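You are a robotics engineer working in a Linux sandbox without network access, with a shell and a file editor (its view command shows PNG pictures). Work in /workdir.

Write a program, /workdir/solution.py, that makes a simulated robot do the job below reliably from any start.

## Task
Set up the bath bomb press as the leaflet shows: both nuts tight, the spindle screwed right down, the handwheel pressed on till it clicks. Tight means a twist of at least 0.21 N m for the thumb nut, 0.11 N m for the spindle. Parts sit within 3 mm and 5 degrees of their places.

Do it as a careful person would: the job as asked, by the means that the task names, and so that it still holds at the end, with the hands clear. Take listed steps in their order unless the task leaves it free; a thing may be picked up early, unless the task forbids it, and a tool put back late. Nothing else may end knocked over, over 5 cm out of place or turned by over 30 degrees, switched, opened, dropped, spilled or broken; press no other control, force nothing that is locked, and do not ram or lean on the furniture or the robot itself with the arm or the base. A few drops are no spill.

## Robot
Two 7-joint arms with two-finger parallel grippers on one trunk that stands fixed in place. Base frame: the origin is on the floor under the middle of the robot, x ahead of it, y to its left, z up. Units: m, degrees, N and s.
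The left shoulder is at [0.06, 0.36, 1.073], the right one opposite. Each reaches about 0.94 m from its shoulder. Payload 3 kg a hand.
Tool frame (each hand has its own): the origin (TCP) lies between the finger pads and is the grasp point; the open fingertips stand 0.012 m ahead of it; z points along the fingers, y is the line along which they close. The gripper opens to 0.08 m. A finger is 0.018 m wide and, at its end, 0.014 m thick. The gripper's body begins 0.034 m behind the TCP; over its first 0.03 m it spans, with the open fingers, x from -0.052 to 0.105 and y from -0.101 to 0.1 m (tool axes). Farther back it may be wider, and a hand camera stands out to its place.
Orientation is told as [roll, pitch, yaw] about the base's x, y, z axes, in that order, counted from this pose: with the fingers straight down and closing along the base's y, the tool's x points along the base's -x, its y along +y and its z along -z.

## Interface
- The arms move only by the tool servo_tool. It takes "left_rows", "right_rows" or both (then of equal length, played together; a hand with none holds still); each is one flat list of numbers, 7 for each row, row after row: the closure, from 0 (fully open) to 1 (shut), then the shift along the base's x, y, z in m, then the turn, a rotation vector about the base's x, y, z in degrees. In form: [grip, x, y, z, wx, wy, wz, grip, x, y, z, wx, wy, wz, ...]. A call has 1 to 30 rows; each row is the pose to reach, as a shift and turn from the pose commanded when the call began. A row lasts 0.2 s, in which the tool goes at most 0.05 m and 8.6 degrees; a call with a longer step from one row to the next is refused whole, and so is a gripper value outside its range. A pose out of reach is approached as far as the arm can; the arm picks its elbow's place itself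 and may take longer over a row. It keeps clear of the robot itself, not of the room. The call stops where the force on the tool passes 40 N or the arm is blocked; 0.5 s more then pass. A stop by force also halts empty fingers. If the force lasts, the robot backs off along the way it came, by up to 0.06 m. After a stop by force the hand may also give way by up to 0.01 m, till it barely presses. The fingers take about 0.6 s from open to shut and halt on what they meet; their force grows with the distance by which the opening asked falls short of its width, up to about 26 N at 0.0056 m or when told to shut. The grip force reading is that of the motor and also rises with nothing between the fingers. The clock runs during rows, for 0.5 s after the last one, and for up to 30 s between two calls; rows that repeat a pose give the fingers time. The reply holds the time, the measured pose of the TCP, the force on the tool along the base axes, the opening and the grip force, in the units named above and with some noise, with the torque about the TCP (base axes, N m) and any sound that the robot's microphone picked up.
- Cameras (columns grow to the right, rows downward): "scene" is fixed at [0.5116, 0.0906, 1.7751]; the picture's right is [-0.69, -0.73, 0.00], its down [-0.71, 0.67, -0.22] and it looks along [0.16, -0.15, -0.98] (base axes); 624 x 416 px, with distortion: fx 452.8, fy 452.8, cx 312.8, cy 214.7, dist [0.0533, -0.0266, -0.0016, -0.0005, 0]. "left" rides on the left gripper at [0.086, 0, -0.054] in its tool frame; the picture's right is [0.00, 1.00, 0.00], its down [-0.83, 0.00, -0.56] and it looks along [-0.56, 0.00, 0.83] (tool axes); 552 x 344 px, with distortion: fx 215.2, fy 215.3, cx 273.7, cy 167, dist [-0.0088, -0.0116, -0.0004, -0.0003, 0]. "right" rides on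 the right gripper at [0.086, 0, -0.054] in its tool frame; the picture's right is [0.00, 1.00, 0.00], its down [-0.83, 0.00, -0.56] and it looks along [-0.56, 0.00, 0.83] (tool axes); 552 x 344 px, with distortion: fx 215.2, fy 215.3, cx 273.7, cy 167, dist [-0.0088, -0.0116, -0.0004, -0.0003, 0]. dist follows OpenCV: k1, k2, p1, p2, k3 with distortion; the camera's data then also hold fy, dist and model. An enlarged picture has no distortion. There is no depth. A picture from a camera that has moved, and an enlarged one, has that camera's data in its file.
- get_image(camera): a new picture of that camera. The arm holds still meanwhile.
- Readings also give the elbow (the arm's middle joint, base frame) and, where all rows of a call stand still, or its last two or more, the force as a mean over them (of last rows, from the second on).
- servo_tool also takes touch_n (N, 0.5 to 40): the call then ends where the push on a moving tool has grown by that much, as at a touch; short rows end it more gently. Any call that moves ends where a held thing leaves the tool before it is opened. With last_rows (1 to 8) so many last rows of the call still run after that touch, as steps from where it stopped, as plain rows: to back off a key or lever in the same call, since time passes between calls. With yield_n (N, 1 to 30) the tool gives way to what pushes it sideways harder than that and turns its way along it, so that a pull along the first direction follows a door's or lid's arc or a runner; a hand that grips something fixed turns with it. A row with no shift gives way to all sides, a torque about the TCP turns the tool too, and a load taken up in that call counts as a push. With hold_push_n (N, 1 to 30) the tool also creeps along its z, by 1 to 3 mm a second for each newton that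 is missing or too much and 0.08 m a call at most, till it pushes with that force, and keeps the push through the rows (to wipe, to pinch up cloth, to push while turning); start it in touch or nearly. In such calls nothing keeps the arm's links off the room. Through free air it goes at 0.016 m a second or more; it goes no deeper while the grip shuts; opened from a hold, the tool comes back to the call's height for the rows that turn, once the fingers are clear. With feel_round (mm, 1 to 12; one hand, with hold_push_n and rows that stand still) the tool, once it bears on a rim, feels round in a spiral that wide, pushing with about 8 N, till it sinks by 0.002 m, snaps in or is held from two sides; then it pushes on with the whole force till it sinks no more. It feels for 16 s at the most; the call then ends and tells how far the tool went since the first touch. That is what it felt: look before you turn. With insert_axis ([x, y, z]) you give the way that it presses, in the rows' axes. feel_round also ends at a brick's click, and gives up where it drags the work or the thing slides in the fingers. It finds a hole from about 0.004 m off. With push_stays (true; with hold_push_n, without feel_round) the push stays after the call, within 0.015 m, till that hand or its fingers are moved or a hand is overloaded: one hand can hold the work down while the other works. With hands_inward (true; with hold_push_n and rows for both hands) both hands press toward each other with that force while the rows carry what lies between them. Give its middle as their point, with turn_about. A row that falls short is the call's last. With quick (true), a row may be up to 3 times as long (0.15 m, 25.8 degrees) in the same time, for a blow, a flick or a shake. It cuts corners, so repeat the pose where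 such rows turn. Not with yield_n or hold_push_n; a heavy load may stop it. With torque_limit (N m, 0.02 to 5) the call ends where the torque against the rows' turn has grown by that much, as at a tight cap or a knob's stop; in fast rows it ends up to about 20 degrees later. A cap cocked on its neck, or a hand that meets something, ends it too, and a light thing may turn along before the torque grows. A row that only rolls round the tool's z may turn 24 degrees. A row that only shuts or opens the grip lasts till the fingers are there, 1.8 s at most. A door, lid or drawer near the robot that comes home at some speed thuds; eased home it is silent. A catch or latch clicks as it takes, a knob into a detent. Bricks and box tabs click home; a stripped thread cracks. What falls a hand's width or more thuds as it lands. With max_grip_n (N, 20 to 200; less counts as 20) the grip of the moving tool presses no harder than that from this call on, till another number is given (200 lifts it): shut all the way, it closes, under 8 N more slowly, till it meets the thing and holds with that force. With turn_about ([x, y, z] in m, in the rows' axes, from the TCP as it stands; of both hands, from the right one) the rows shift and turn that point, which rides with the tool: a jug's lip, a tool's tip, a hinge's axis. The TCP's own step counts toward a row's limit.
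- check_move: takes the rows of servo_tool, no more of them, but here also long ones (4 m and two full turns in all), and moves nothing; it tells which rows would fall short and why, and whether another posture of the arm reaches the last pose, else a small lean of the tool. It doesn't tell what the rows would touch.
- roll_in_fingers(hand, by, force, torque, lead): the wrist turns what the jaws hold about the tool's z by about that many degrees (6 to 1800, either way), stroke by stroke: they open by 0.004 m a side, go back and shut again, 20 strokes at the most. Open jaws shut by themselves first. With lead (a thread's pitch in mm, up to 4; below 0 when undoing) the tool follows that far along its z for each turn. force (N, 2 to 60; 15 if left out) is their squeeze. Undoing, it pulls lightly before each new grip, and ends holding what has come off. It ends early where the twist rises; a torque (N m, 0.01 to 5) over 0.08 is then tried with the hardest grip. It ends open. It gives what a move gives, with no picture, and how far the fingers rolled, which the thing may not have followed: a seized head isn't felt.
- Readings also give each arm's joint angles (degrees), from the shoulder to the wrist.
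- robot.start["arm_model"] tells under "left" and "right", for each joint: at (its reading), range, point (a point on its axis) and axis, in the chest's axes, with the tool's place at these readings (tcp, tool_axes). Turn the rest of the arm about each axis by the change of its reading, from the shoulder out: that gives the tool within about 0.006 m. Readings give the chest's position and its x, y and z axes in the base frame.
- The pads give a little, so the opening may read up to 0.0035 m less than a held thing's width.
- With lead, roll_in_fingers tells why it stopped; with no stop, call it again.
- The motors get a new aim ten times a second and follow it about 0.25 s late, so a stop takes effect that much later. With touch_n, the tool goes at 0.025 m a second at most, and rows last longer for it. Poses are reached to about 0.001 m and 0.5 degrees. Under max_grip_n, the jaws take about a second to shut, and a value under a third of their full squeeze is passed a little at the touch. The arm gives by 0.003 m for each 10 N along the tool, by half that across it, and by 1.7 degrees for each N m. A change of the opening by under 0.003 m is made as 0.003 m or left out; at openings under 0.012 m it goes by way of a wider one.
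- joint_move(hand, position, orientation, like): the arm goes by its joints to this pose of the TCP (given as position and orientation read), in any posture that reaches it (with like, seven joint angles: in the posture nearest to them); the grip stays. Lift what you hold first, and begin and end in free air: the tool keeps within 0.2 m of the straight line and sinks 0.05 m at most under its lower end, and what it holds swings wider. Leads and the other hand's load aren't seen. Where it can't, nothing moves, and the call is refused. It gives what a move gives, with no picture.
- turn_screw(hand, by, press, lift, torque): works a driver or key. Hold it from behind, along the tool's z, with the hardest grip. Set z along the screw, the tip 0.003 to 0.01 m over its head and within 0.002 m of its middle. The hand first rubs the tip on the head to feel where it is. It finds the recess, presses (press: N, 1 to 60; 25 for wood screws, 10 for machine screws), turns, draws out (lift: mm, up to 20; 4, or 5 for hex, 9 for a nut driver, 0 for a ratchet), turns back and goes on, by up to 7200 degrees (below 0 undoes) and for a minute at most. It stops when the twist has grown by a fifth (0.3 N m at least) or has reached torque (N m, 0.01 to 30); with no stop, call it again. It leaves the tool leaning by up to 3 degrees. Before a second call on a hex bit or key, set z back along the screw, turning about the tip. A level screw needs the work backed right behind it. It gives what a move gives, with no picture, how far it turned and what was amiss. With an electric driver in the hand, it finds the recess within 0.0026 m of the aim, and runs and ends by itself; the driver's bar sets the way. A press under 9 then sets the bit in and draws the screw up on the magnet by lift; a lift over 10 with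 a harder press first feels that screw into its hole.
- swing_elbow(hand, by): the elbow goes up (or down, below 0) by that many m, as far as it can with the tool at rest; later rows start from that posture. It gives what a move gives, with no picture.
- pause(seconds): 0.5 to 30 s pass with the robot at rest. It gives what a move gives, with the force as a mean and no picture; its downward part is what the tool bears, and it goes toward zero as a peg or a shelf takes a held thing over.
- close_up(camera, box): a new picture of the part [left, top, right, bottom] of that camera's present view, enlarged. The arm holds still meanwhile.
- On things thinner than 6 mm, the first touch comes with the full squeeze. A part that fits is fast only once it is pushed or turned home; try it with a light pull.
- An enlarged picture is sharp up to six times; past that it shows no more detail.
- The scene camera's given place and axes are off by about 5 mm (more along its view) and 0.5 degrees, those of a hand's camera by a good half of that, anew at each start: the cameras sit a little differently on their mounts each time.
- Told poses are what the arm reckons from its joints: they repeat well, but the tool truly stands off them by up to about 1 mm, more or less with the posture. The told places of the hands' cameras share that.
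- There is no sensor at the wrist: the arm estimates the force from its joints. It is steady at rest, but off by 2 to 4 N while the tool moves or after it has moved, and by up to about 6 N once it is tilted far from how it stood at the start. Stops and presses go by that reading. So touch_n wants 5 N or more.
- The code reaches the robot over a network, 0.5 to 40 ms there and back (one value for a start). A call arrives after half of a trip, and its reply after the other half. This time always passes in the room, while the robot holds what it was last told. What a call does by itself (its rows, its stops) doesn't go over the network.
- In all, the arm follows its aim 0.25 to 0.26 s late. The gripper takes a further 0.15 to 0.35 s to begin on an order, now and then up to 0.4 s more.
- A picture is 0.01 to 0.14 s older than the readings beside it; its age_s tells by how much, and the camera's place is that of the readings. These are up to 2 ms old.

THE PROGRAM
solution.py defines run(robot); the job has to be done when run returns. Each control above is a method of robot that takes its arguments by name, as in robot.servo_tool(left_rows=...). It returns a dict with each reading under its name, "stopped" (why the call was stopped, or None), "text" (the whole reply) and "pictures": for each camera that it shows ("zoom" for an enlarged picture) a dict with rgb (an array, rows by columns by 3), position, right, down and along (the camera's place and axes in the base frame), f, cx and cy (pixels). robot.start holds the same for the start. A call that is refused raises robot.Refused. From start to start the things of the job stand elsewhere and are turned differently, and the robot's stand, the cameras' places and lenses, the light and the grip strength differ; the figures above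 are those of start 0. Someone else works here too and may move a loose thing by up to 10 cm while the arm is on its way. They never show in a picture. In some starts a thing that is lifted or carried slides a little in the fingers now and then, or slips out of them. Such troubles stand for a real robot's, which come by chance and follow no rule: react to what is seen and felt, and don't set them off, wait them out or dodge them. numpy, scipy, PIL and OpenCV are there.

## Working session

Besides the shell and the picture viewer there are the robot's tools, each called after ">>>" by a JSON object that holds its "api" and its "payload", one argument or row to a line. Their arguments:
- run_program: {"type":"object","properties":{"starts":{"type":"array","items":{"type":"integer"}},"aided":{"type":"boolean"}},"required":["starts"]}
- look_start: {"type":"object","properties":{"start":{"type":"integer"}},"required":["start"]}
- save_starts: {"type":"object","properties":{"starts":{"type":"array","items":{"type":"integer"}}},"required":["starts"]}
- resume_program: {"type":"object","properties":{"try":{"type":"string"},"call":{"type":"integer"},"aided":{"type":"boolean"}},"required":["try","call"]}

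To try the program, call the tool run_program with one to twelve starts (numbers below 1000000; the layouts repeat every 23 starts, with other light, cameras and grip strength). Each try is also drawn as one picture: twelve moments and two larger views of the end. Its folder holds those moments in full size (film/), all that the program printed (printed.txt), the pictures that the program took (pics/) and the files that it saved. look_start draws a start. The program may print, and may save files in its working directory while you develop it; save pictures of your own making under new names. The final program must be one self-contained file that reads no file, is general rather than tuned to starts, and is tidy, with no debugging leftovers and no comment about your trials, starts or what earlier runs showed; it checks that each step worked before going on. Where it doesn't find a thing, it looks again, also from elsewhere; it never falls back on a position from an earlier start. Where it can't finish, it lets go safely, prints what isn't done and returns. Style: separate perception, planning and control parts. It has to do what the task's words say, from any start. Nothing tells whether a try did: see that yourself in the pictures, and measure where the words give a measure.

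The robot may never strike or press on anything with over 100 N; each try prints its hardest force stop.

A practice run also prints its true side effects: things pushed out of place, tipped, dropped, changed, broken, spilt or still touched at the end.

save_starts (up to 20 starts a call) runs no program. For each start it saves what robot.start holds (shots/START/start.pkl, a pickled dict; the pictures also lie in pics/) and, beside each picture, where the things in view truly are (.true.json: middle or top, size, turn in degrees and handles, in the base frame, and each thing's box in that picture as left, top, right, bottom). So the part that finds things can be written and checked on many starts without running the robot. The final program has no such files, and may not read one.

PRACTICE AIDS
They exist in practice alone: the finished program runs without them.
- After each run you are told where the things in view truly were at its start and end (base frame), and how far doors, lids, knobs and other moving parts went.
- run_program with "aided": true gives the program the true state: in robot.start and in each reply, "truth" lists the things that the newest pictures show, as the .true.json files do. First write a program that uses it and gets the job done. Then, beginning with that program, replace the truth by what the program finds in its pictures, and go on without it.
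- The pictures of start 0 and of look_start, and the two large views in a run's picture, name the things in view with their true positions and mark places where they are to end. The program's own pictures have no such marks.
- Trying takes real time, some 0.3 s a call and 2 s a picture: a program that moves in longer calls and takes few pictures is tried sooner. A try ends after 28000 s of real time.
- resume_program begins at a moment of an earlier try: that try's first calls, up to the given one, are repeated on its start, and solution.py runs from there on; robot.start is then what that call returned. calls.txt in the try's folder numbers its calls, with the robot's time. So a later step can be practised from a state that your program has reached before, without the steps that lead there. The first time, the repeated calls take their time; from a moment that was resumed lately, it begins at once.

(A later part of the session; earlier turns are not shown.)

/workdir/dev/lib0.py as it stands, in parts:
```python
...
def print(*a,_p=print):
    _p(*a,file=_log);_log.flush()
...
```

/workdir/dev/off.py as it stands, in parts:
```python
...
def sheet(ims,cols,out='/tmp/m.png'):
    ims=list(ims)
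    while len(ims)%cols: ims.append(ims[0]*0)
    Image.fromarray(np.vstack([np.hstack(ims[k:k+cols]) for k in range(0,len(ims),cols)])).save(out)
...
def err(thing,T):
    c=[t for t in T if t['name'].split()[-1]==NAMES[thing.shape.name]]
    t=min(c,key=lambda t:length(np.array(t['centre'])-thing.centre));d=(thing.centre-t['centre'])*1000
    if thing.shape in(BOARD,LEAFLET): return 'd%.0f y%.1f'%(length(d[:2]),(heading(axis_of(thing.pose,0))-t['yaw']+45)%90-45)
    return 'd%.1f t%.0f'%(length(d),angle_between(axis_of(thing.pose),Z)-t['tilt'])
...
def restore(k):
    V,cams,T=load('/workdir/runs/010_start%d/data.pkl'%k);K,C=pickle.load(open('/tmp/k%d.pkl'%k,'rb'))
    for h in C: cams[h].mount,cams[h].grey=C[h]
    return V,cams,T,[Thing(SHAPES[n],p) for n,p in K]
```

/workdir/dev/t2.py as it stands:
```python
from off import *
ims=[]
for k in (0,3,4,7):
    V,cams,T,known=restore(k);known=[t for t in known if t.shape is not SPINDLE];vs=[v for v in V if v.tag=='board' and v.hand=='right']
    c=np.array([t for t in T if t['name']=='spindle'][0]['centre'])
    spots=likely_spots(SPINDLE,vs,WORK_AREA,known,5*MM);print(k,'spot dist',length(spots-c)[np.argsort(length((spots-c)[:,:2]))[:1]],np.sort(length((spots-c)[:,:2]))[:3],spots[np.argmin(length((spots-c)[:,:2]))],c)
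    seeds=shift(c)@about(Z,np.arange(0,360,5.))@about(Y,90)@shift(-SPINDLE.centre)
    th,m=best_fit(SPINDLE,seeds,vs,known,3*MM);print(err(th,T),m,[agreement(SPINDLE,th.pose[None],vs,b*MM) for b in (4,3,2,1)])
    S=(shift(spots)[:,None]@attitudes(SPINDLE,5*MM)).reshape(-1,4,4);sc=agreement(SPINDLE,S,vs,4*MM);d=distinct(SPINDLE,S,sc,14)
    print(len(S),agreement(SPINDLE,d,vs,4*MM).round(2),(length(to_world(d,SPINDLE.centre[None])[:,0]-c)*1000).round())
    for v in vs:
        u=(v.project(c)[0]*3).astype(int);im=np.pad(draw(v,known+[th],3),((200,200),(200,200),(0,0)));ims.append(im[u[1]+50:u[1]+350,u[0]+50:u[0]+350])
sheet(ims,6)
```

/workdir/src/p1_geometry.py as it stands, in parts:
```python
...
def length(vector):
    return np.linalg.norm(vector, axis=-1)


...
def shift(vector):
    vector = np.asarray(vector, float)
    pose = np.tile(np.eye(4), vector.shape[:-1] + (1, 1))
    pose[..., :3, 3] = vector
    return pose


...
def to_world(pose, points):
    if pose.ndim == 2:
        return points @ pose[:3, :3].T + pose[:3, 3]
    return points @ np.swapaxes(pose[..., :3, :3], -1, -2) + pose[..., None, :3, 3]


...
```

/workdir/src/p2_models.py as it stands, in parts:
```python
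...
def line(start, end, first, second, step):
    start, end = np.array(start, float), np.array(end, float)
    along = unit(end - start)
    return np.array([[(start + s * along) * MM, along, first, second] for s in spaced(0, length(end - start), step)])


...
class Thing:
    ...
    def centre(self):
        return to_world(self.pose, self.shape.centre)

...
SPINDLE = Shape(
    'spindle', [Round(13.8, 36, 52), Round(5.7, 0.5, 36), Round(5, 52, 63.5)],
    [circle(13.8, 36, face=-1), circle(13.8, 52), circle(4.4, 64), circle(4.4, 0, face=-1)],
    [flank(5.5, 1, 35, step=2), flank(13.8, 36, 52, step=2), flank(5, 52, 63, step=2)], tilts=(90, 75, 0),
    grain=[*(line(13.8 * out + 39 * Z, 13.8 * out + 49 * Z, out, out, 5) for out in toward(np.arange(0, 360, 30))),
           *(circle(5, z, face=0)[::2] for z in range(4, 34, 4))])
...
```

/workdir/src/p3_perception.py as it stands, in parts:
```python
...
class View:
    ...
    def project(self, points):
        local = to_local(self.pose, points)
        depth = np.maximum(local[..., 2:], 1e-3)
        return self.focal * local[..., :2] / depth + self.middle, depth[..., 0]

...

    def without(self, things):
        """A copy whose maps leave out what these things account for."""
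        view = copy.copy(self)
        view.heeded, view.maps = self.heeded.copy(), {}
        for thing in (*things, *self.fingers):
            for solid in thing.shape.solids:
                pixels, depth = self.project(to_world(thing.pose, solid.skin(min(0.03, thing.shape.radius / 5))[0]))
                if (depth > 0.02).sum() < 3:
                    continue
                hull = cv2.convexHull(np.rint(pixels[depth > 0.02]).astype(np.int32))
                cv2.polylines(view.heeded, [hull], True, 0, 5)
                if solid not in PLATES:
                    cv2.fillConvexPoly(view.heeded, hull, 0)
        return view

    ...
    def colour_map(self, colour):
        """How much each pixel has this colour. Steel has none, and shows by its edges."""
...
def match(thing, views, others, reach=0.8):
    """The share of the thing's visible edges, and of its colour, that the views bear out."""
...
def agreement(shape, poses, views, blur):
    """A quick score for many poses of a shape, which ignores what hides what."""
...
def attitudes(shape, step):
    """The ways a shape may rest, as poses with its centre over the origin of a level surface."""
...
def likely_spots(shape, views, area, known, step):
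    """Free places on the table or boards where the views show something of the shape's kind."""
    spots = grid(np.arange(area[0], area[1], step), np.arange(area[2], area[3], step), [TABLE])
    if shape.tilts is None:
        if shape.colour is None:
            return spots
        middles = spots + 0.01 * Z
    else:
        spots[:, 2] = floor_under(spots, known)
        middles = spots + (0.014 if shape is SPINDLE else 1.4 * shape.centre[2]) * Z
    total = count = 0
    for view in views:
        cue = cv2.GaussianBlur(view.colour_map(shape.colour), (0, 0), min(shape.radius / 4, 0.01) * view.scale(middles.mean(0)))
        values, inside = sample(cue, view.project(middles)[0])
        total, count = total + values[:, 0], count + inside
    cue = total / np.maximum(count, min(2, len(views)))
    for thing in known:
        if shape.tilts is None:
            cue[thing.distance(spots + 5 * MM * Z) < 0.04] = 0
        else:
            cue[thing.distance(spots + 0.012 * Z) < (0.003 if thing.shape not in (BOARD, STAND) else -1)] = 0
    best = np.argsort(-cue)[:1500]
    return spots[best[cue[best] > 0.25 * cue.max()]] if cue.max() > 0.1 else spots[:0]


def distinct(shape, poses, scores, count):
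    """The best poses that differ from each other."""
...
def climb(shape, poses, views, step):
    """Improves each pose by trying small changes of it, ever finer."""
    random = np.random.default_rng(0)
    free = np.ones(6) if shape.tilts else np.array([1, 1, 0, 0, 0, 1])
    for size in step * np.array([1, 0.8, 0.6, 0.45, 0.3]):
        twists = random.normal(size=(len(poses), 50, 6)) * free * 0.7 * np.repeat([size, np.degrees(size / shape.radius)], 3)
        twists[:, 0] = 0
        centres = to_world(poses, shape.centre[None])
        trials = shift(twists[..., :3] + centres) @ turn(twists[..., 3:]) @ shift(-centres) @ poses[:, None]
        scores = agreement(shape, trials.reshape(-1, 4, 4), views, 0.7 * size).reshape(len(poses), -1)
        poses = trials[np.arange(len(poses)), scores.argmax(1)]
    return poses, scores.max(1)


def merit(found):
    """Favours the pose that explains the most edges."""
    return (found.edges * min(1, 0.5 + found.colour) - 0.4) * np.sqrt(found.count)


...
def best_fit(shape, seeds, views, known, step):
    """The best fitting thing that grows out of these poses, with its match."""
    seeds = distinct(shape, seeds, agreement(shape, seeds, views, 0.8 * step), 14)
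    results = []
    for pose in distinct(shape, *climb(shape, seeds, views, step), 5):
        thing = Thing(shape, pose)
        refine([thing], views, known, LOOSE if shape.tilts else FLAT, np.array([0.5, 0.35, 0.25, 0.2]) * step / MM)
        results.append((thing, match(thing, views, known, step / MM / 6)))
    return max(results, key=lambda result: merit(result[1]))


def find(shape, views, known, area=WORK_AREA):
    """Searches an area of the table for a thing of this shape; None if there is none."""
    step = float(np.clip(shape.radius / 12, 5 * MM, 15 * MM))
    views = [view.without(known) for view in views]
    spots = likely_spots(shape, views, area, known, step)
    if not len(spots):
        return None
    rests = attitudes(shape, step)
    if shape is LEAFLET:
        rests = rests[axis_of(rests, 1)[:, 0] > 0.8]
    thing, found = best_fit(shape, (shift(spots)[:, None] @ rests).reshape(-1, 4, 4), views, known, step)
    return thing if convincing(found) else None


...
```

```bash
cd /workdir/dev; (python t1.py 0 1 2 3 4 5 > /tmp/a.txt &  python t1.py 6 7 8 9 10 11 > /tmp/b.txt; wait); cat /tmp/a.txt /tmp/b.txt; python t2.py
```

```text
 0 stand d2.6 t0 e0.70 c0.76 1.0s; board d0 y-0.0 e0.71 c0.62 1.1s; board d2 y-0.1 e0.68 c0.68 0.8s; aflet d2 y-0.4 e0.61 c1.00 0.9s;
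   stand d0.7 t0 0.71 [[-0.93, -0.92, 0.61, -0.19, -0.01, 0.0], [1.46, 0.17, -1.37, 0.02, 0.08, -0.09]]
   holder [-0.055   0.0801] cup d2.9 t5 e0.63 c0.64 0.5s; unger d0.7 t1 e0.63 c0.86 0.7s; ssbar d0.8 t1 e0.81 c0.56 1.1s; b nut d0.7 t3 e0.73 c1.00 0.5s; b nut d1.2 t4 e0.71 c1.00 0.4s; wheel d2.0 t3 e0.79 c0.82 0.9s; leeve d0.7 t1 e0.75 c1.00 1.6s; NO indle d209.5 t-27 e0.36 c1.00 4.9s;
 1 stand d5.9 t0 e0.63 c0.62 1.0s; board d8 y-0.1 e0.65 c0.55 1.0s; board d5 y-0.1 e0.65 c0.60 0.7s; aflet d1 y0.4 e0.55 c1.00 0.8s;
   stand d0.8 t0 0.74 [[1.56, -0.5, 1.6, -0.15, 0.39, -0.06], [1.95, 3.12, 4.23, -0.24, -0.09, -0.09]]
 cup d2.2 t5 e0.68 c0.72 0.4s; unger d0.8 t1 e0.77 c0.78 0.7s; ssbar d0.5 t1 e0.89 c0.58 1.0s; b nut d1.6 t4 e0.78 c0.91 0.5s; b nut d1.4 t3 e0.77 c0.90 0.5s; wheel d0.8 t3 e0.86 c0.88 0.9s; leeve d0.4 t-1 e0.74 c1.00 1.7s; indle d1.6 t-1 e0.58 c1.00 4.8s;
 2 stand d1.8 t0 e0.64 c0.75 0.9s; board d1 y0.4 e0.73 c0.63 1.1s; board d5 y-0.6 e0.70 c0.68 0.8s; aflet d4 y0.6 e0.58 c1.00 0.8s;
   stand d0.5 t0 0.74 [[1.63, 0.85, 1.53, -0.25, -0.13, 0.0], [-0.02, -1.4, 0.24, -0.13, 0.05, 0.05]]
   holder [-0.0552  0.0801] cup d0.9 t0 e0.82 c0.80 0.5s; unger d0.7 t1 e0.66 c0.90 0.7s; ssbar d0.7 t2 e0.83 c0.51 1.0s; b nut d0.8 t3 e0.73 c1.00 0.5s; b nut d0.7 t2 e0.72 c0.99 0.4s; wheel d0.4 t2 e0.83 c0.82 0.9s; leeve d0.9 t-1 e0.83 c1.00 1.6s; indle d1.8 t-1 e0.66 c1.00 4.5s;
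 3 stand d5.4 t0 e0.68 c0.73 0.9s; board d2 y-0.2 e0.69 c0.52 1.2s; board d6 y-0.6 e0.72 c0.60 1.0s; aflet d2 y0.5 e0.68 c1.00 0.9s;
   stand d0.6 t0 0.76 [[1.12, -1.32, -2.6, -0.09, 0.02, 0.09], [-3.62, 0.46, 0.86, -0.12, -0.16, -0.3]]
   holder [-0.0549  0.0803] cup d3.2 t1 e0.77 c0.56 0.5s; unger d0.9 t1 e0.73 c0.92 0.7s; ssbar d0.8 t1 e0.88 c0.50 1.0s; b nut d0.2 t2 e0.73 c1.00 0.4s; b nut d1.1 t1 e0.72 c0.76 0.4s; wheel d0.9 t3 e0.81 c0.93 1.4s; leeve d1.8 t1 e0.77 c1.00 1.7s; NO indle d177.2 t-26 e0.39 c1.00 4.9s;
 4 stand d0.9 t0 e0.70 c0.71 0.9s; board d2 y-0.2 e0.70 c0.59 1.0s; board d2 y1.3 e0.58 c0.66 0.7s; aflet d2 y-0.3 e0.63 c1.00 0.8s;
   stand d0.4 t0 0.71 [[2.55, -1.12, 1.31, -0.38, -0.27, 0.15], [-1.25, 1.32, 0.03, -0.03, -0.02, -0.4]]
   holder [-0.0544  0.0799] cup d0.7 t0 e0.80 c0.58 0.5s; unger d0.9 t1 e0.72 c0.84 0.7s; ssbar d0.7 t1 e0.87 c0.47 1.2s; b nut d0.8 t3 e0.74 c0.80 0.5s; b nut d1.0 t3 e0.73 c0.88 0.4s; wheel d0.8 t2 e0.87 c0.90 1.1s; leeve d1.1 t1 e0.70 c1.00 1.8s; NO indle d29.4 t-35 e0.48 c1.00 4.6s;
 5 stand d3.5 t0 e0.72 c0.68 1.0s; board d3 y-0.1 e0.70 c0.70 1.0s; board d6 y-0.1 e0.62 c0.65 0.8s; aflet d5 y-0.1 e0.67 c1.00 0.9s;
   stand d0.2 t0 0.71 [[3.0, 0.31, -1.25, 0.12, -0.17, 0.09], [3.63, 0.57, 1.5, 0.08, 0.15, 0.12]]
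   holder [-0.0554  0.0803] cup d0.8 t-0 e0.79 c0.61 0.5s; unger d1.3 t-0 e0.71 c0.71 0.7s; ssbar d1.4 t0 e0.82 c0.49 1.2s; b nut d2.4 t4 e0.75 c0.99 0.5s; b nut d1.9 t2 e0.70 c0.78 0.5s; wheel d1.9 t3 e0.82 c0.86 1.0s; leeve d1.2 t-0 e0.76 c1.00 1.8s; indle d3.2 t-0 e0.64 c1.00 3.9s;

 6 stand d5.1 t0 e0.64 c0.60 1.1s; board d5 y0.1 e0.58 c0.61 1.0s; board d7 y0.2 e0.65 c0.60 0.7s; aflet d2 y-0.1 e0.50 c1.00 0.9s;
   stand d0.2 t0 0.72 [[0.08, 2.21, -0.13, -0.38, 0.31, -0.24], [-1.21, 0.27, -0.49, -0.25, 0.33, 0.09]]
   holder [-0.055   0.0847] cup d1.3 t-0 e0.79 c0.54 0.5s; unger d1.4 t1 e0.78 c0.77 0.7s; ssbar d2.6 t0 e0.84 c0.46 1.1s; b nut d2.4 t3 e0.71 c1.00 0.4s; b nut d2.7 t4 e0.67 c0.97 0.4s; wheel d2.4 t16 e0.63 c0.83 1.3s; leeve d1.2 t0 e0.78 c1.00 1.6s; indle d5.4 t-7 e0.52 c1.00 3.8s;
 7 stand d1.7 t0 e0.66 c0.67 1.0s; board d1 y0.2 e0.62 c0.62 1.0s; board d1 y0.2 e0.59 c0.67 0.7s; aflet d5 y-0.3 e0.51 c1.00 0.8s;
   stand d1.2 t0 0.71 [[-0.28, -2.42, -0.32, -0.05, -0.18, 0.36], [2.2, 0.68, -7.19, -0.1, -0.37, 0.34]]
   holder [-0.0553  0.0804] cup d1.3 t1 e0.81 c0.44 0.5s; unger d0.8 t1 e0.74 c0.81 0.6s; ssbar d1.8 t0 e0.84 c0.48 1.1s; b nut d1.5 t5 e0.72 c0.98 0.4s; b nut d0.4 t1 e0.78 c0.36 0.4s; wheel d2.6 t1 e0.85 c0.82 1.2s; leeve d1.4 t1 e0.71 c1.00 1.7s; indle d24.0 t-7 e0.52 c1.00 4.8s;
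 8 stand d5.9 t0 e0.66 c0.73 0.9s; board d4 y0.0 e0.70 c0.70 0.9s; board d2 y0.2 e0.58 c0.78 0.7s; aflet d7 y-0.0 e0.68 c1.00 0.8s;
   stand d0.8 t0 0.75 [[0.4, -1.32, 3.36, 0.14, -0.3, -0.08], [0.71, -1.36, -2.62, 0.25, 0.29, 0.06]]
   holder [-0.055   0.0801] cup d1.3 t1 e0.88 c0.74 0.5s; unger d1.2 t-1 e0.75 c0.88 0.7s; ssbar d1.1 t0 e0.89 c0.56 1.1s; b nut d1.9 t2 e0.83 c0.89 0.4s; b nut d1.4 t2 e0.76 c1.00 0.4s; wheel d1.6 t3 e0.87 c0.93 0.6s; leeve d1.1 t1 e0.80 c1.00 1.6s; indle d1.1 t-0 e0.67 c1.00 3.2s;
 9 stand d2.2 t0 e0.70 c0.80 1.0s; board d1 y0.9 e0.72 c0.63 1.0s; board d2 y-0.2 e0.69 c0.70 0.8s; aflet d3 y0.2 e0.61 c1.00 0.9s;
   stand d0.4 t0 0.75 [[-0.98, 0.71, 1.24, -0.03, 0.35, -0.27], [0.64, -2.69, 1.55, -0.1, -0.18, -0.13]]
   holder [-0.055   0.0801] cup d1.0 t1 e0.85 c0.95 0.5s; unger d1.3 t-0 e0.67 c0.86 0.7s; ssbar d0.9 t1 e0.88 c0.57 1.2s; b nut d1.4 t2 e0.77 c0.98 0.5s; b nut d0.8 t4 e0.76 c1.00 0.4s; wheel d1.4 t3 e0.83 c0.92 0.7s; leeve d1.1 t1 e0.79 c1.00 1.7s; NO indle d252.4 t-32 e0.33 c1.00 4.0s;
 10 stand d2.7 t0 e0.69 c0.76 1.0s; board d2 y-0.1 e0.69 c0.65 1.3s; board d4 y0.1 e0.65 c0.65 1.0s; aflet d2 y0.2 e0.69 c1.00 0.9s;
   stand d0.5 t0 0.74 [[1.21, -0.86, 0.29, -0.07, -0.06, -0.09], [1.5, 0.14, -2.5, -0.11, 0.25, -0.36]]
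   holder [-0.0548  0.08  ] cup d2.1 t1 e0.75 c0.91 0.5s; unger d2.2 t1 e0.65 c0.97 0.7s; ssbar d0.7 t1 e0.86 c0.53 1.0s; b nut d0.8 t5 e0.67 c1.00 0.4s; b nut d1.3 t8 e0.67 c0.91 0.4s; wheel d1.1 t2 e0.84 c0.83 1.3s; leeve d2.5 t-1 e0.78 c1.00 1.7s; indle d1.4 t0 e0.69 c1.00 3.5s;
 11 stand d3.2 t0 e0.73 c0.71 0.9s; board d2 y-0.1 e0.69 c0.64 1.0s; board d4 y-0.3 e0.61 c0.72 0.7s; aflet d3 y0.4 e0.59 c1.00 0.8s;
   stand d0.7 t0 0.73 [[1.75, -0.62, -1.87, -0.16, -0.02, 0.14], [2.11, 0.04, -3.14, -0.13, 0.06, -0.05]]
   holder [-0.055   0.0802] cup d1.0 t0 e0.74 c0.54 0.5s; unger d0.8 t-1 e0.69 c0.85 0.7s; ssbar d0.2 t1 e0.88 c0.53 1.1s; b nut d0.5 t1 e0.78 c0.72 0.4s; b nut d1.2 t2 e0.78 c0.86 0.4s; wheel d0.5 t2 e0.87 c0.91 1.0s; leeve d1.2 t1 e0.67 c1.00 1.6s; indle d0.7 t1 e0.63 c1.00 4.8s;
0 spot dist [0.0141] [0.0014 0.0041 0.0041] [ 0.87 -0.3   0.75] [ 0.869 -0.299  0.764]
d3.4 t-1 Match(edges=np.float64(0.608109321557461), colour=1.0, count=354) [array([0.1799]), array([0.2362]), array([0.2718]), array([0.2547])]
63000 [0.21 0.22 0.21 0.21 0.23 0.22 0.19 0.19 0.19 0.19 0.21 0.18 0.19 0.19] [242. 256. 206. 206. 106.   2. 203. 198. 197. 257.   9. 196.  96. 204.]
3 spot dist [0.0151] [0.002  0.003  0.0054] [ 0.94 -0.38  0.74] [ 0.942 -0.38   0.755]
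d1.0 t-0 Match(edges=np.float64(0.715227433322077), colour=1.0, count=333) [array([0.2312]), array([0.2735]), array([0.2996]), array([0.2921])]
63000 [0.24 0.26 0.24 0.22 0.22 0.24 0.23 0.22 0.19 0.2  0.2  0.18 0.2  0.19] [213. 188. 170. 177. 222. 190. 191. 179. 153. 167. 165. 177. 198. 165.]
4 spot dist [0.0142] [0.0022 0.0032 0.0045] [ 0.865 -0.205  0.75 ] [ 0.866 -0.207  0.764]
d0.2 t0 Match(edges=np.float64(0.6655955026047959), colour=1.0, count=289) [array([0.1566]), array([0.1979]), array([0.2355]), array([0.2414])]
63000 [0.28 0.28 0.21 0.24 0.24 0.21 0.19 0.23 0.22 0.23 0.21 0.22 0.18 0.22] [283. 298. 126. 124. 132. 133. 118. 116. 265. 108.  13. 100. 111. 143.]
7 spot dist [0.0162] [0.0022 0.0032 0.0045] [ 0.88  -0.185  0.74 ] [ 0.882 -0.184  0.756]
d2.5 t-0 Match(edges=np.float64(0.6628725555978707), colour=1.0, count=270) [array([0.1751]), array([0.2167]), array([0.2516]), array([0.259])]
63000 [0.31 0.26 0.27 0.24 0.23 0.23 0.2  0.22 0.2  0.21 0.22 0.21 0.23 0.2 ] [263. 272. 152. 282. 141. 161. 235. 286. 120. 237. 131. 111. 145. 261.]
```

View /tmp/m.png

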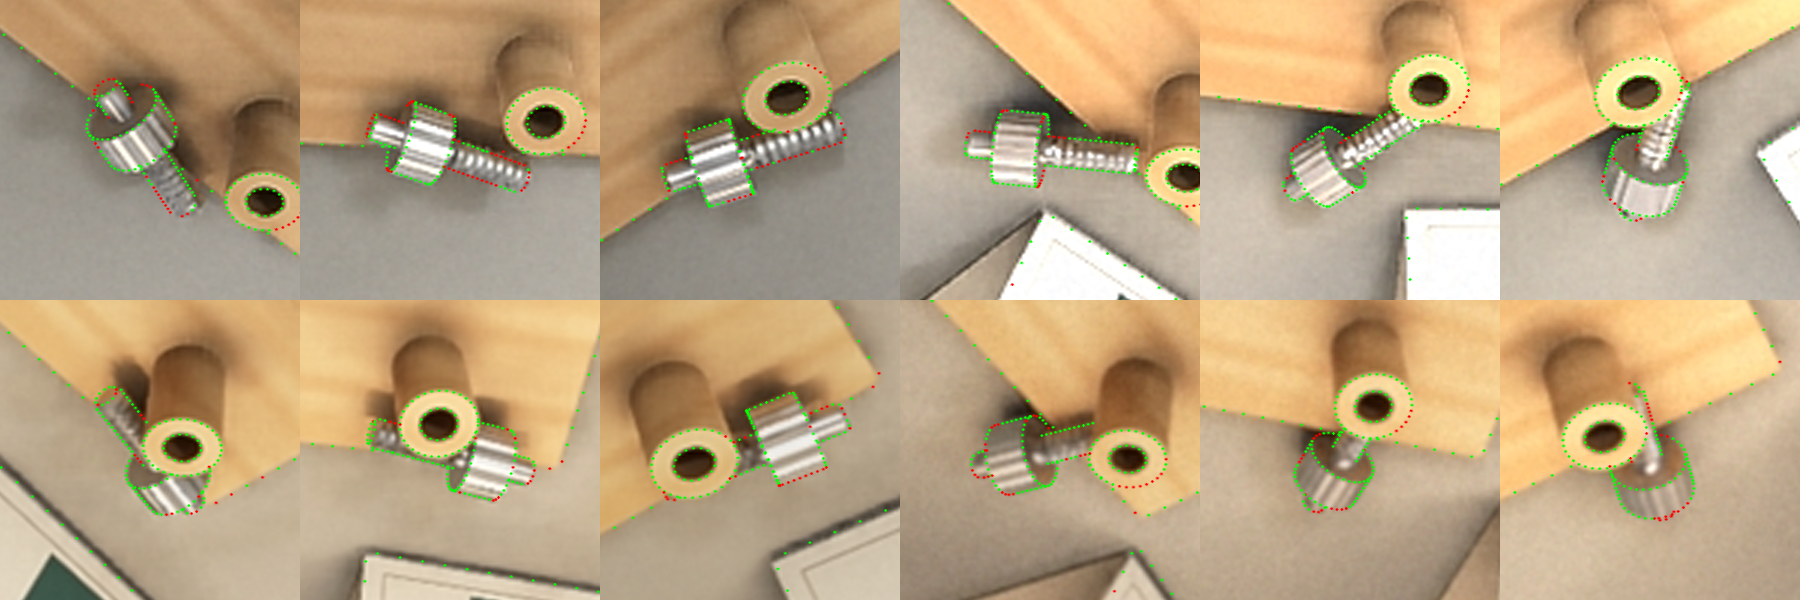

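```bash
cd /workdir/dev; cat > t2.py <<'E'
from off import *
ims=[]
for k in (0,3,4,9):
    V,cams,T,known=restore(k);known=[t for t in known if t.shape is not SPINDLE];vs=[v.without(known) for v in V if v.tag=='board' and v.hand=='right']
    c=np.array([t for t in T if t['name']=='spindle'][0]['centre'])
    spots=likely_spots(SPINDLE,vs,WORK_AREA,known,5*MM)
    S=(shift(spots)[:,None]@attitudes(SPINDLE,5*MM)).reshape(-1,4,4);sc=agreement(SPINDLE,S,vs,4*MM);d=distinct(SPINDLE,S,sc,14)
    print(len(S),agreement(SPINDLE,d,vs,4*MM).round(2),(length(to_world(d,SPINDLE.centre[None])[:,0]-c)*1000).round())
    for v in vs:
        im=(v.rgb*.35+v.colour_map(None)[...,None]*160).astype(np.uint8)
        for p in d: cv2.line(im,*[tuple(u) for u in v.project(to_world(p,np.array([[0,0,0],[0,0,.064]])))[0].astype(int).tolist()],(255,0,0),1)
        ims.append(im)
sheet(ims,3)
E
python t2.py
```

```text
63000 [0.3  0.24 0.23 0.21 0.21 0.19 0.19 0.18 0.19 0.19 0.17 0.19 0.19 0.17] [247. 257. 237. 206. 206. 203. 198. 197. 204. 219. 195. 241. 204. 196.]
63000 [0.29 0.26 0.24 0.22 0.22 0.24 0.23 0.23 0.22 0.2  0.2  0.18 0.2  0.19] [219. 188. 170. 177. 222. 190. 191. 209. 179. 167. 165. 177. 198. 165.]
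63000 [0.3  0.28 0.22 0.21 0.2  0.19 0.18 0.17 0.16 0.18 0.17 0.17 0.16 0.17] [284. 293. 303. 265. 267. 278. 288. 239. 239. 259. 262.  32. 263. 256.]
52416 [0.28 0.24 0.19 0.18 0.18 0.19 0.17 0.17 0.18 0.18 0.17 0.19 0.17 0.16] [265. 276. 246. 229. 233. 261. 245. 226. 282. 245. 236. 248. 255. 224.]
```

View /tmp/m.png

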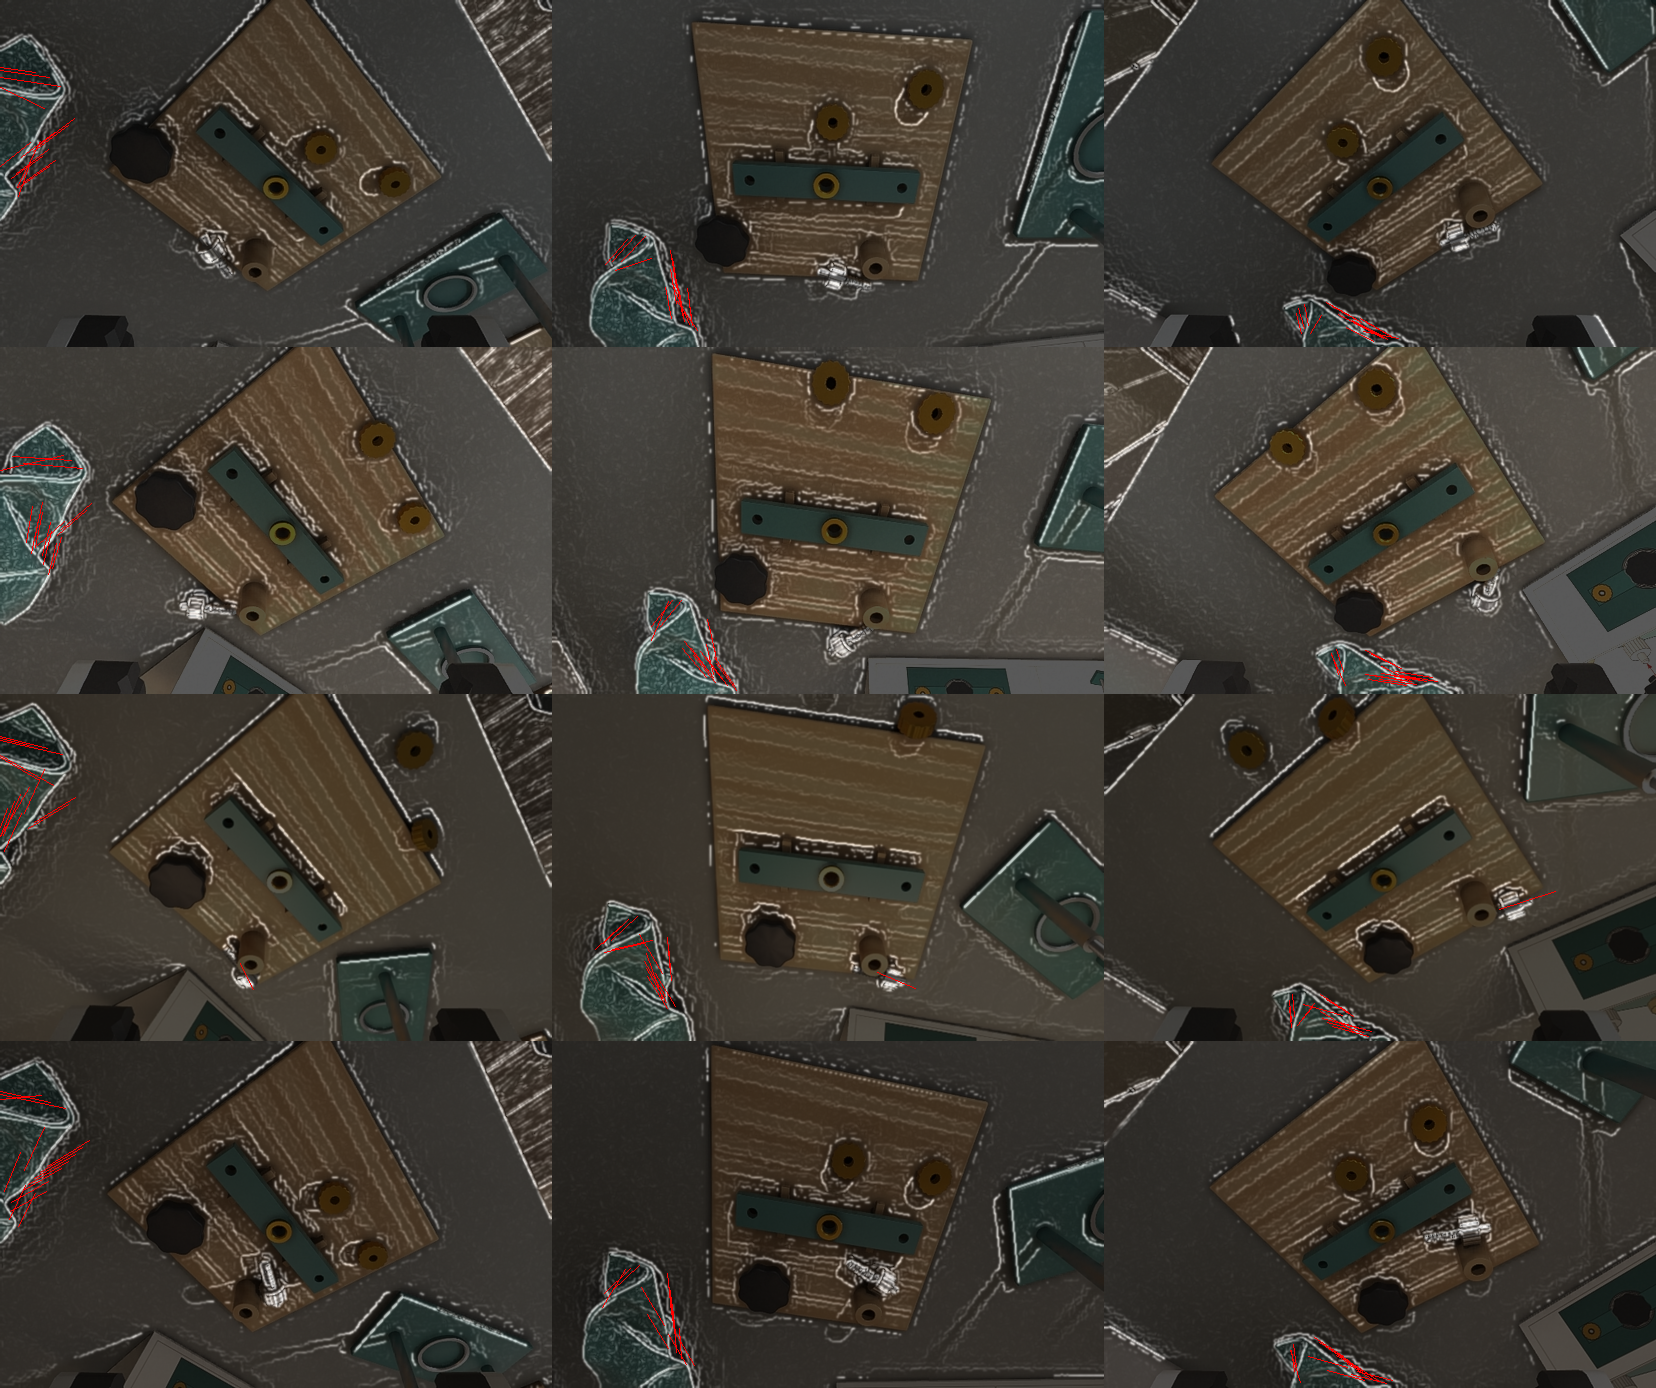

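```bash
cd /workdir/dev; python - <<'E'
p='/workdir/src/p3_perception.py';s=open(p).read()
s=s.replace('''    def without(self, things):
        """A copy whose maps leave out what these things account for."""
        view = copy.copy(self)
        view.heeded, view.maps = self.heeded.copy(), {}
''','''    def without(self, things, colour=None):
        """A copy whose maps leave out what these things, or this colour, account for."""
        view = copy.copy(self)
        view.heeded, view.maps = self.heeded.copy(), {}
        if colour:
            patches = cv2.blur(self.colour_map(colour), (9, 9)) > 0.6
            view.heeded[cv2.dilate(patches.astype(np.uint8), np.ones((15, 15))) > 0] = 0
''')
s=s.replace("views = [view.without(known) for view in views]","views = [view.without(known, 'teal' if shape in (SLEEVE, SPINDLE) else None) for view in views]")
s=s.replace("return spots[best[cue[best] > 0.25 * cue.max()]] if","return spots[best[cue[best] > (0.5 if shape is SPINDLE else 0.25) * cue.max()]] if")
open(p,'w').write(s)
s=open('t2.py').read().replace('v.without(known)',"v.without(known,'teal')").replace('(0,3,4,9)','(0,4,6,7)')
open('t2.py','w').write(s)
E
cat > t3.py <<'E'
from off import *
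for k in map(int,sys.argv[1:]):
    V,cams,T,known=restore(k);known=[t for t in known if t.shape is not SPINDLE];vs=[v for v in V if v.tag=='board' and v.hand=='right']
    t0=time.time();th=find(SPINDLE,vs,known);print(k,th and (err(th,T),match(th,vs,known)),time.time()-t0)
E
(python t3.py 0 1 2 3 4 5 > /tmp/a.txt &  python t3.py 6 7 8 9 10 11 > /tmp/b.txt; wait); cat /tmp/a.txt /tmp/b.txt; python t2.py
```

```text
0 ('d20.6 t-40', Match(edges=np.float64(0.6325226649277222), colour=1.0, count=246)) 1.0052504539489746
1 ('d41.9 t-89', Match(edges=np.float64(0.6394932296909568), colour=1.0, count=293)) 1.202786922454834
2 ('d1.9 t-0', Match(edges=np.float64(0.6585889727360744), colour=1.0, count=343)) 0.9612045288085938
3 ('d1.1 t-0', Match(edges=np.float64(0.7102537181928886), colour=1.0, count=334)) 0.8754746913909912
4 ('d10.0 t39', Match(edges=np.float64(0.5563550524736413), colour=1.0, count=246)) 0.9297456741333008
5 ('d3.3 t-1', Match(edges=np.float64(0.6205514440239293), colour=1.0, count=360)) 0.7998170852661133
6 ('d5.6 t-7', Match(edges=np.float64(0.5278041645779178), colour=1.0, count=343)) 0.9061179161071777
7 ('d2.5 t-1', Match(edges=np.float64(0.6628505606078359), colour=1.0, count=269)) 0.7790780067443848
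8 ('d1.2 t-0', Match(edges=np.float64(0.6687815449133676), colour=1.0, count=373)) 0.8697891235351562
9 ('d1.4 t-0', Match(edges=np.float64(0.6335714930422107), colour=1.0, count=354)) 0.8879284858703613
10 ('d1.4 t0', Match(edges=np.float64(0.6898252785653681), colour=1.0, count=362)) 0.8308145999908447
11 ('d0.5 t1', Match(edges=np.float64(0.6450850644411258), colour=1.0, count=338)) 0.8887085914611816
4830 [0.19 0.18 0.16 0.15 0.13 0.13 0.13 0.12 0.12 0.12 0.11 0.11 0.11 0.11] [ 4. 17.  9. 23. 12. 21. 16. 11. 15. 26. 20. 30. 10.  2.]
4662 [0.16 0.15 0.12 0.12 0.11 0.09 0.09 0.09 0.11 0.08 0.1  0.09 0.08 0.09] [ 32.  22.  25.  23.  13.  13.  33.  38. 149.  41. 284.   7.  31. 152.]
2646 [0.28 0.23 0.2  0.16 0.16 0.15 0.14 0.14 0.13 0.12 0.12 0.11 0.11 0.11] [ 7.  3. 14. 10. 24. 10. 18. 19.  6. 18.  7.  6. 13. 12.]
2226 [0.22 0.19 0.19 0.14 0.13 0.13 0.12 0.12 0.12 0.1  0.11 0.1  0.08 0.08] [19. 12.  4. 29. 12. 21. 27. 12.  9. 12. 28. 16. 24. 33.]
```

```bash
cd /workdir/dev; python - <<'E'
p='/workdir/src/p2_models.py';s=open(p).read()
s=s.replace("tilts=(90, 75, 0),","tilts=(75, 90, 105),")
open(p,'w').write(s)
p='/workdir/src/p3_perception.py';s=open(p).read()
s=s.replace('''    return max(results, key=lambda result: merit(result[1]))
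''','''    return max(results, key=lambda result: merit(*result, views))
''')
s=s.replace('''def merit(found):
    """Favours the pose that explains the most edges."""
    return (found.edges * min(1, 0.5 + found.colour) - 0.4) * np.sqrt(found.count)
''','''def merit(thing, found, views):
    """Favours the pose that explains the most. Ridges fit many poses, so there the area covered counts."""
    value = (found.edges * min(1, 0.5 + found.colour) - 0.4) * np.sqrt(found.count)
    if thing.shape is SPINDLE:
        for view in views:
            scale = view.scale(thing.centre) * MM
            covered = view.heeded - view.without([thing]).heeded
            value += (covered * (view.colour_map(None) - 0.2)).sum() / scale ** 2 / 60
    return value
''')
open(p,'w').write(s)
E
cat > t3.py <<'E'
from off import *
import off
_m=off.merit
def mm(th,f,views):
    v=_m(th,f,views);print('    ',err(th,T),'%.2f %d %.2f %.2f'%(f.edges,f.count,(f.edges-.4)*np.sqrt(f.count),v));return v
off.merit=mm
for k in map(int,sys.argv[1:]):
    V,cams,T,known=restore(k);known=[t for t in known if t.shape is not SPINDLE];vs=[v for v in V if v.tag=='board' and v.hand=='right']
    t0=time.time();th=find(SPINDLE,vs,known);print(k,th and (err(th,T),match(th,vs,known)),time.time()-t0,[(t['tilt'],t['centre'][2]) for t in T if t['name']=='spindle'])
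E
(python t3.py 0 1 2 3 4 5 > /tmp/a.txt &  python t3.py 6 7 8 9 10 11 > /tmp/b.txt; wait); cat /tmp/a.txt /tmp/b.txt
```

```text
     d8.5 t-36 0.53 298 2.33 12.74
     d26.7 t39 0.46 335 1.10 9.64
     d17.4 t-44 0.61 263 3.39 13.72
     d12.1 t35 0.54 304 2.37 12.20
     d11.7 t36 0.48 254 1.20 9.29
0 ('d17.4 t-44', Match(edges=np.float64(0.6088297234305894), colour=1.0, count=263)) 1.20601224899292 [(90, 0.764)]
     d30.2 t-15 0.41 245 0.14 10.62
     d1.9 t-1 0.58 350 3.40 15.94
     d42.1 t-39 0.31 275 -1.47 5.67
     d45.3 t-23 0.36 249 -0.57 6.03
     d16.5 t-18 0.44 328 0.79 8.14
1 ('d1.9 t-1', Match(edges=np.float64(0.581995359178875), colour=1.0, count=350)) 1.5411667823791504 [(90, 0.764)]
     d1.7 t-1 0.65 345 4.71 16.60
     d23.5 t-7 0.53 345 2.33 9.54
     d2.6 t-15 0.41 316 0.25 11.06
     d11.4 t-30 0.39 312 -0.25 8.04
     d22.0 t30 0.47 316 1.20 8.97
2 ('d1.7 t-1', Match(edges=np.float64(0.6535262809622793), colour=1.0, count=345)) 1.2502005100250244 [(94, 0.755)]
     d1.1 t0 0.71 330 5.65 20.73
     d24.4 t-4 0.53 368 2.58 14.44
     d12.4 t29 0.49 337 1.59 13.81
     d14.2 t-26 0.44 333 0.68 13.68
     d2.3 t-31 0.49 305 1.60 11.96
3 ('d1.1 t0', Match(edges=np.float64(0.7108111994631358), colour=1.0, count=330)) 1.0735654830932617 [(92, 0.755)]
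     d32.5 t-35 0.51 224 1.67 9.81
     d16.5 t-38 0.48 229 1.15 8.77
     d16.2 t-32 0.43 234 0.49 7.60
     d14.3 t52 0.51 291 1.91 9.00
     d7.5 t26 0.55 234 2.23 9.88
4 ('d7.5 t26', Match(edges=np.float64(0.5458769196981329), colour=1.0, count=234)) 1.1717557907104492 [(90, 0.764)]
     d3.3 t-1 0.62 360 4.18 22.35
     d10.4 t-28 0.43 327 0.52 14.57
     d22.6 t32 0.41 328 0.12 11.90
     d14.8 t31 0.40 286 -0.04 12.26
     d18.0 t30 0.34 332 -1.12 4.05
5 ('d3.3 t-1', Match(edges=np.float64(0.6205514440239293), colour=1.0, count=360)) 1.010528326034546 [(90, 0.764)]
     d3.3 t-4 0.54 355 2.55 16.62
     d22.7 t21 0.42 340 0.36 12.49
     d10.0 t23 0.45 319 0.90 12.77
     d12.7 t28 0.34 332 -1.11 4.58
     d14.3 t28 0.40 239 -0.01 11.65
6 ('d3.3 t-4', Match(edges=np.float64(0.5354542264559969), colour=1.0, count=355)) 0.9863100051879883 [(90, 0.764)]
     d2.5 t-0 0.67 266 4.33 13.74
     d24.3 t-6 0.52 339 2.21 8.97
     d28.0 t30 0.24 334 -2.96 -3.97
     d17.3 t-24 0.45 231 0.69 6.99
     d9.2 t-16 0.45 243 0.73 7.99
7 ('d2.5 t-0', Match(edges=np.float64(0.6653990264062829), colour=1.0, count=266)) 0.8818097114562988 [(94, 0.756)]
     d1.1 t-0 0.67 374 5.17 24.16
     d16.8 t-34 0.47 299 1.23 16.97
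     d11.7 t-54 0.41 275 0.20 15.74
     d14.2 t29 0.46 344 1.11 16.90
     d13.5 t-39 0.38 312 -0.32 9.46
8 ('d1.1 t-0', Match(edges=np.float64(0.667123211740555), colour=1.0, count=374)) 1.0241353511810303 [(90, 0.764)]
     d1.4 t0 0.63 354 4.26 19.44
     d16.8 t-32 0.55 308 2.56 14.75
     d6.1 t-42 0.38 278 -0.32 9.66
     d10.1 t-29 0.44 315 0.74 11.82
     d11.2 t35 0.58 322 3.21 14.27
9 ('d1.4 t0', Match(edges=np.float64(0.6263763201514126), colour=1.0, count=354)) 1.0848462581634521 [(90, 0.764)]
     d1.4 t0 0.69 362 5.51 22.76
     d18.0 t-14 0.52 306 2.07 18.79
     d20.3 t27 0.42 302 0.39 13.03
     d9.9 t15 0.50 313 1.81 16.53
     d12.9 t10 0.48 310 1.48 13.51
10 ('d1.4 t0', Match(edges=np.float64(0.6898252785653681), colour=1.0, count=362)) 1.015641689300537 [(90, 0.764)]
     d0.5 t1 0.65 339 4.59 18.34
     d23.9 t-6 0.54 341 2.60 10.49
     d3.8 t-44 0.50 294 1.71 8.80
     d13.6 t-22 0.42 333 0.38 7.43
     d18.6 t-36 0.40 308 0.01 6.01
11 ('d0.5 t1', Match(edges=np.float64(0.6493318206833626), colour=1.0, count=339)) 1.1268811225891113 [(94, 0.755)]
```

```bash
cd /workdir/dev; python - <<'E'
p='/workdir/src/p2_models.py';s=open(p).read()
s=s.replace("tilts=(75, 90, 105),","tilts=(90,),")
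open(p,'w').write(s)
p='/workdir/src/p3_perception.py';s=open(p).read()
s=s.replace("free = np.ones(6) if shape.tilts else np.array([1, 1, 0, 0, 0, 1])","free = np.array([1, 1, 0.8, 0.25, 0.25, 1] if shape.tilts else [1, 1, 0, 0, 0, 1])")
open(p,'w').write(s)
E
(python t3.py 0 1 2 3 4 5 > /tmp/a.txt &  python t3.py 6 7 8 9 10 11 > /tmp/b.txt; wait); cat /tmp/a.txt /tmp/b.txt | cut -c1-70
```

```text
     d3.4 t-1 0.60 353 3.76 15.34
     d22.8 t-3 0.50 363 1.96 11.12
     d28.3 t-14 0.44 287 0.60 10.01
     d11.5 t-1 0.46 312 1.01 9.96
     d34.1 t0 0.30 358 -1.84 1.94
0 ('d3.4 t-1', Match(edges=np.float64(0.6000678367932306), colour=1.0,
     d1.8 t-1 0.59 351 3.50 16.08
     d23.8 t4 0.50 206 1.44 11.76
     d28.1 t5 0.38 257 -0.27 5.78
     d62.2 t-0 0.27 360 -2.44 0.63
     d42.6 t1 0.34 361 -1.08 6.42
1 ('d1.8 t-1', Match(edges=np.float64(0.5870241284333966), colour=1.0,
     d1.8 t-1 0.66 345 4.78 16.62
     d23.5 t-6 0.52 348 2.22 9.37
     d1.5 t-10 0.40 311 -0.00 10.38
     d26.5 t2 0.30 317 -1.83 3.86
2 ('d1.8 t-1', Match(edges=np.float64(0.6571234234357108), colour=1.0,
     d1.1 t-0 0.71 331 5.68 20.77
     d24.7 t-4 0.54 370 2.78 14.43
     d9.4 t0 0.48 319 1.39 13.96
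     d17.7 t-1 0.42 316 0.32 9.33
     d12.4 t-13 0.57 241 2.62 13.12
3 ('d1.1 t-0', Match(edges=np.float64(0.7124742791260908), colour=1.0,
     d0.1 t0 0.67 289 4.55 13.38
     d279.7 t-0 0.29 180 -1.41 -7.80
     d23.9 t0 0.52 304 2.13 6.36
     d1.8 t-1 0.62 270 3.58 12.53
     d150.6 t6 0.38 281 -0.39 1.90
4 ('d0.1 t0', Match(edges=np.float64(0.6676292149497932), colour=1.0, 
     d3.3 t-0 0.63 360 4.44 22.54
     d23.3 t-1 0.63 264 3.79 16.69
     d12.1 t13 0.43 349 0.59 14.66
     d15.9 t0 0.56 248 2.46 14.58
     d13.0 t0 0.41 351 0.26 10.80
5 ('d3.3 t-0', Match(edges=np.float64(0.6341607897193539), colour=1.0,
     d2.4 t2 0.57 362 3.31 16.86
     d22.6 t2 0.43 350 0.52 11.93
     d14.2 t0 0.39 354 -0.18 11.01
     d9.7 t3 0.37 343 -0.60 8.23
     d6.9 t3 0.36 359 -0.66 7.97
6 ('d2.4 t2', Match(edges=np.float64(0.5741912194427662), colour=1.0, 
     d2.5 t-1 0.67 269 4.35 13.76
     d24.5 t-4 0.52 339 2.15 8.73
     d13.4 t-3 0.44 245 0.61 4.33
     d9.1 t-12 0.43 245 0.52 7.46
     d25.3 t-13 0.21 322 -3.32 -5.69
7 ('d2.5 t-1', Match(edges=np.float64(0.6653282001830125), colour=1.0,
     d1.1 t-0 0.67 376 5.28 24.21
     d24.5 t-0 0.57 367 3.21 18.44
     d24.3 t-4 0.44 372 0.70 14.75
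     d3.6 t-3 0.40 366 -0.09 15.38
     d11.6 t-2 0.41 369 0.22 11.07
8 ('d1.1 t-0', Match(edges=np.float64(0.67246458131251), colour=1.0, c
     d1.5 t-1 0.63 356 4.25 19.25
     d24.9 t1 0.54 364 2.62 12.82
     d9.9 t-1 0.46 334 1.15 14.76
     d35.5 t-1 0.30 348 -1.82 1.55
     d6.2 t-6 0.44 364 0.82 12.35
9 ('d1.5 t-1', Match(edges=np.float64(0.6251485555289252), colour=1.0,
     d1.5 t0 0.69 361 5.58 22.97
     d24.5 t-2 0.71 266 5.04 18.40
     d12.0 t-4 0.46 331 1.03 12.28
     d17.7 t-1 0.43 350 0.56 15.56
     d8.8 t-2 0.39 328 -0.18 12.33
10 ('d1.5 t0', Match(edges=np.float64(0.693669188351873), colour=1.0, 
     d0.5 t0 0.64 340 4.49 18.50
     d23.8 t-9 0.55 337 2.77 10.99
     d7.0 t-12 0.53 314 2.26 12.40
     d11.2 t-8 0.42 357 0.40 9.60
     d18.3 t-9 0.41 347 0.13 9.32
11 ('d0.5 t0', Match(edges=np.float64(0.6432666072585528), colour=1.0,
```

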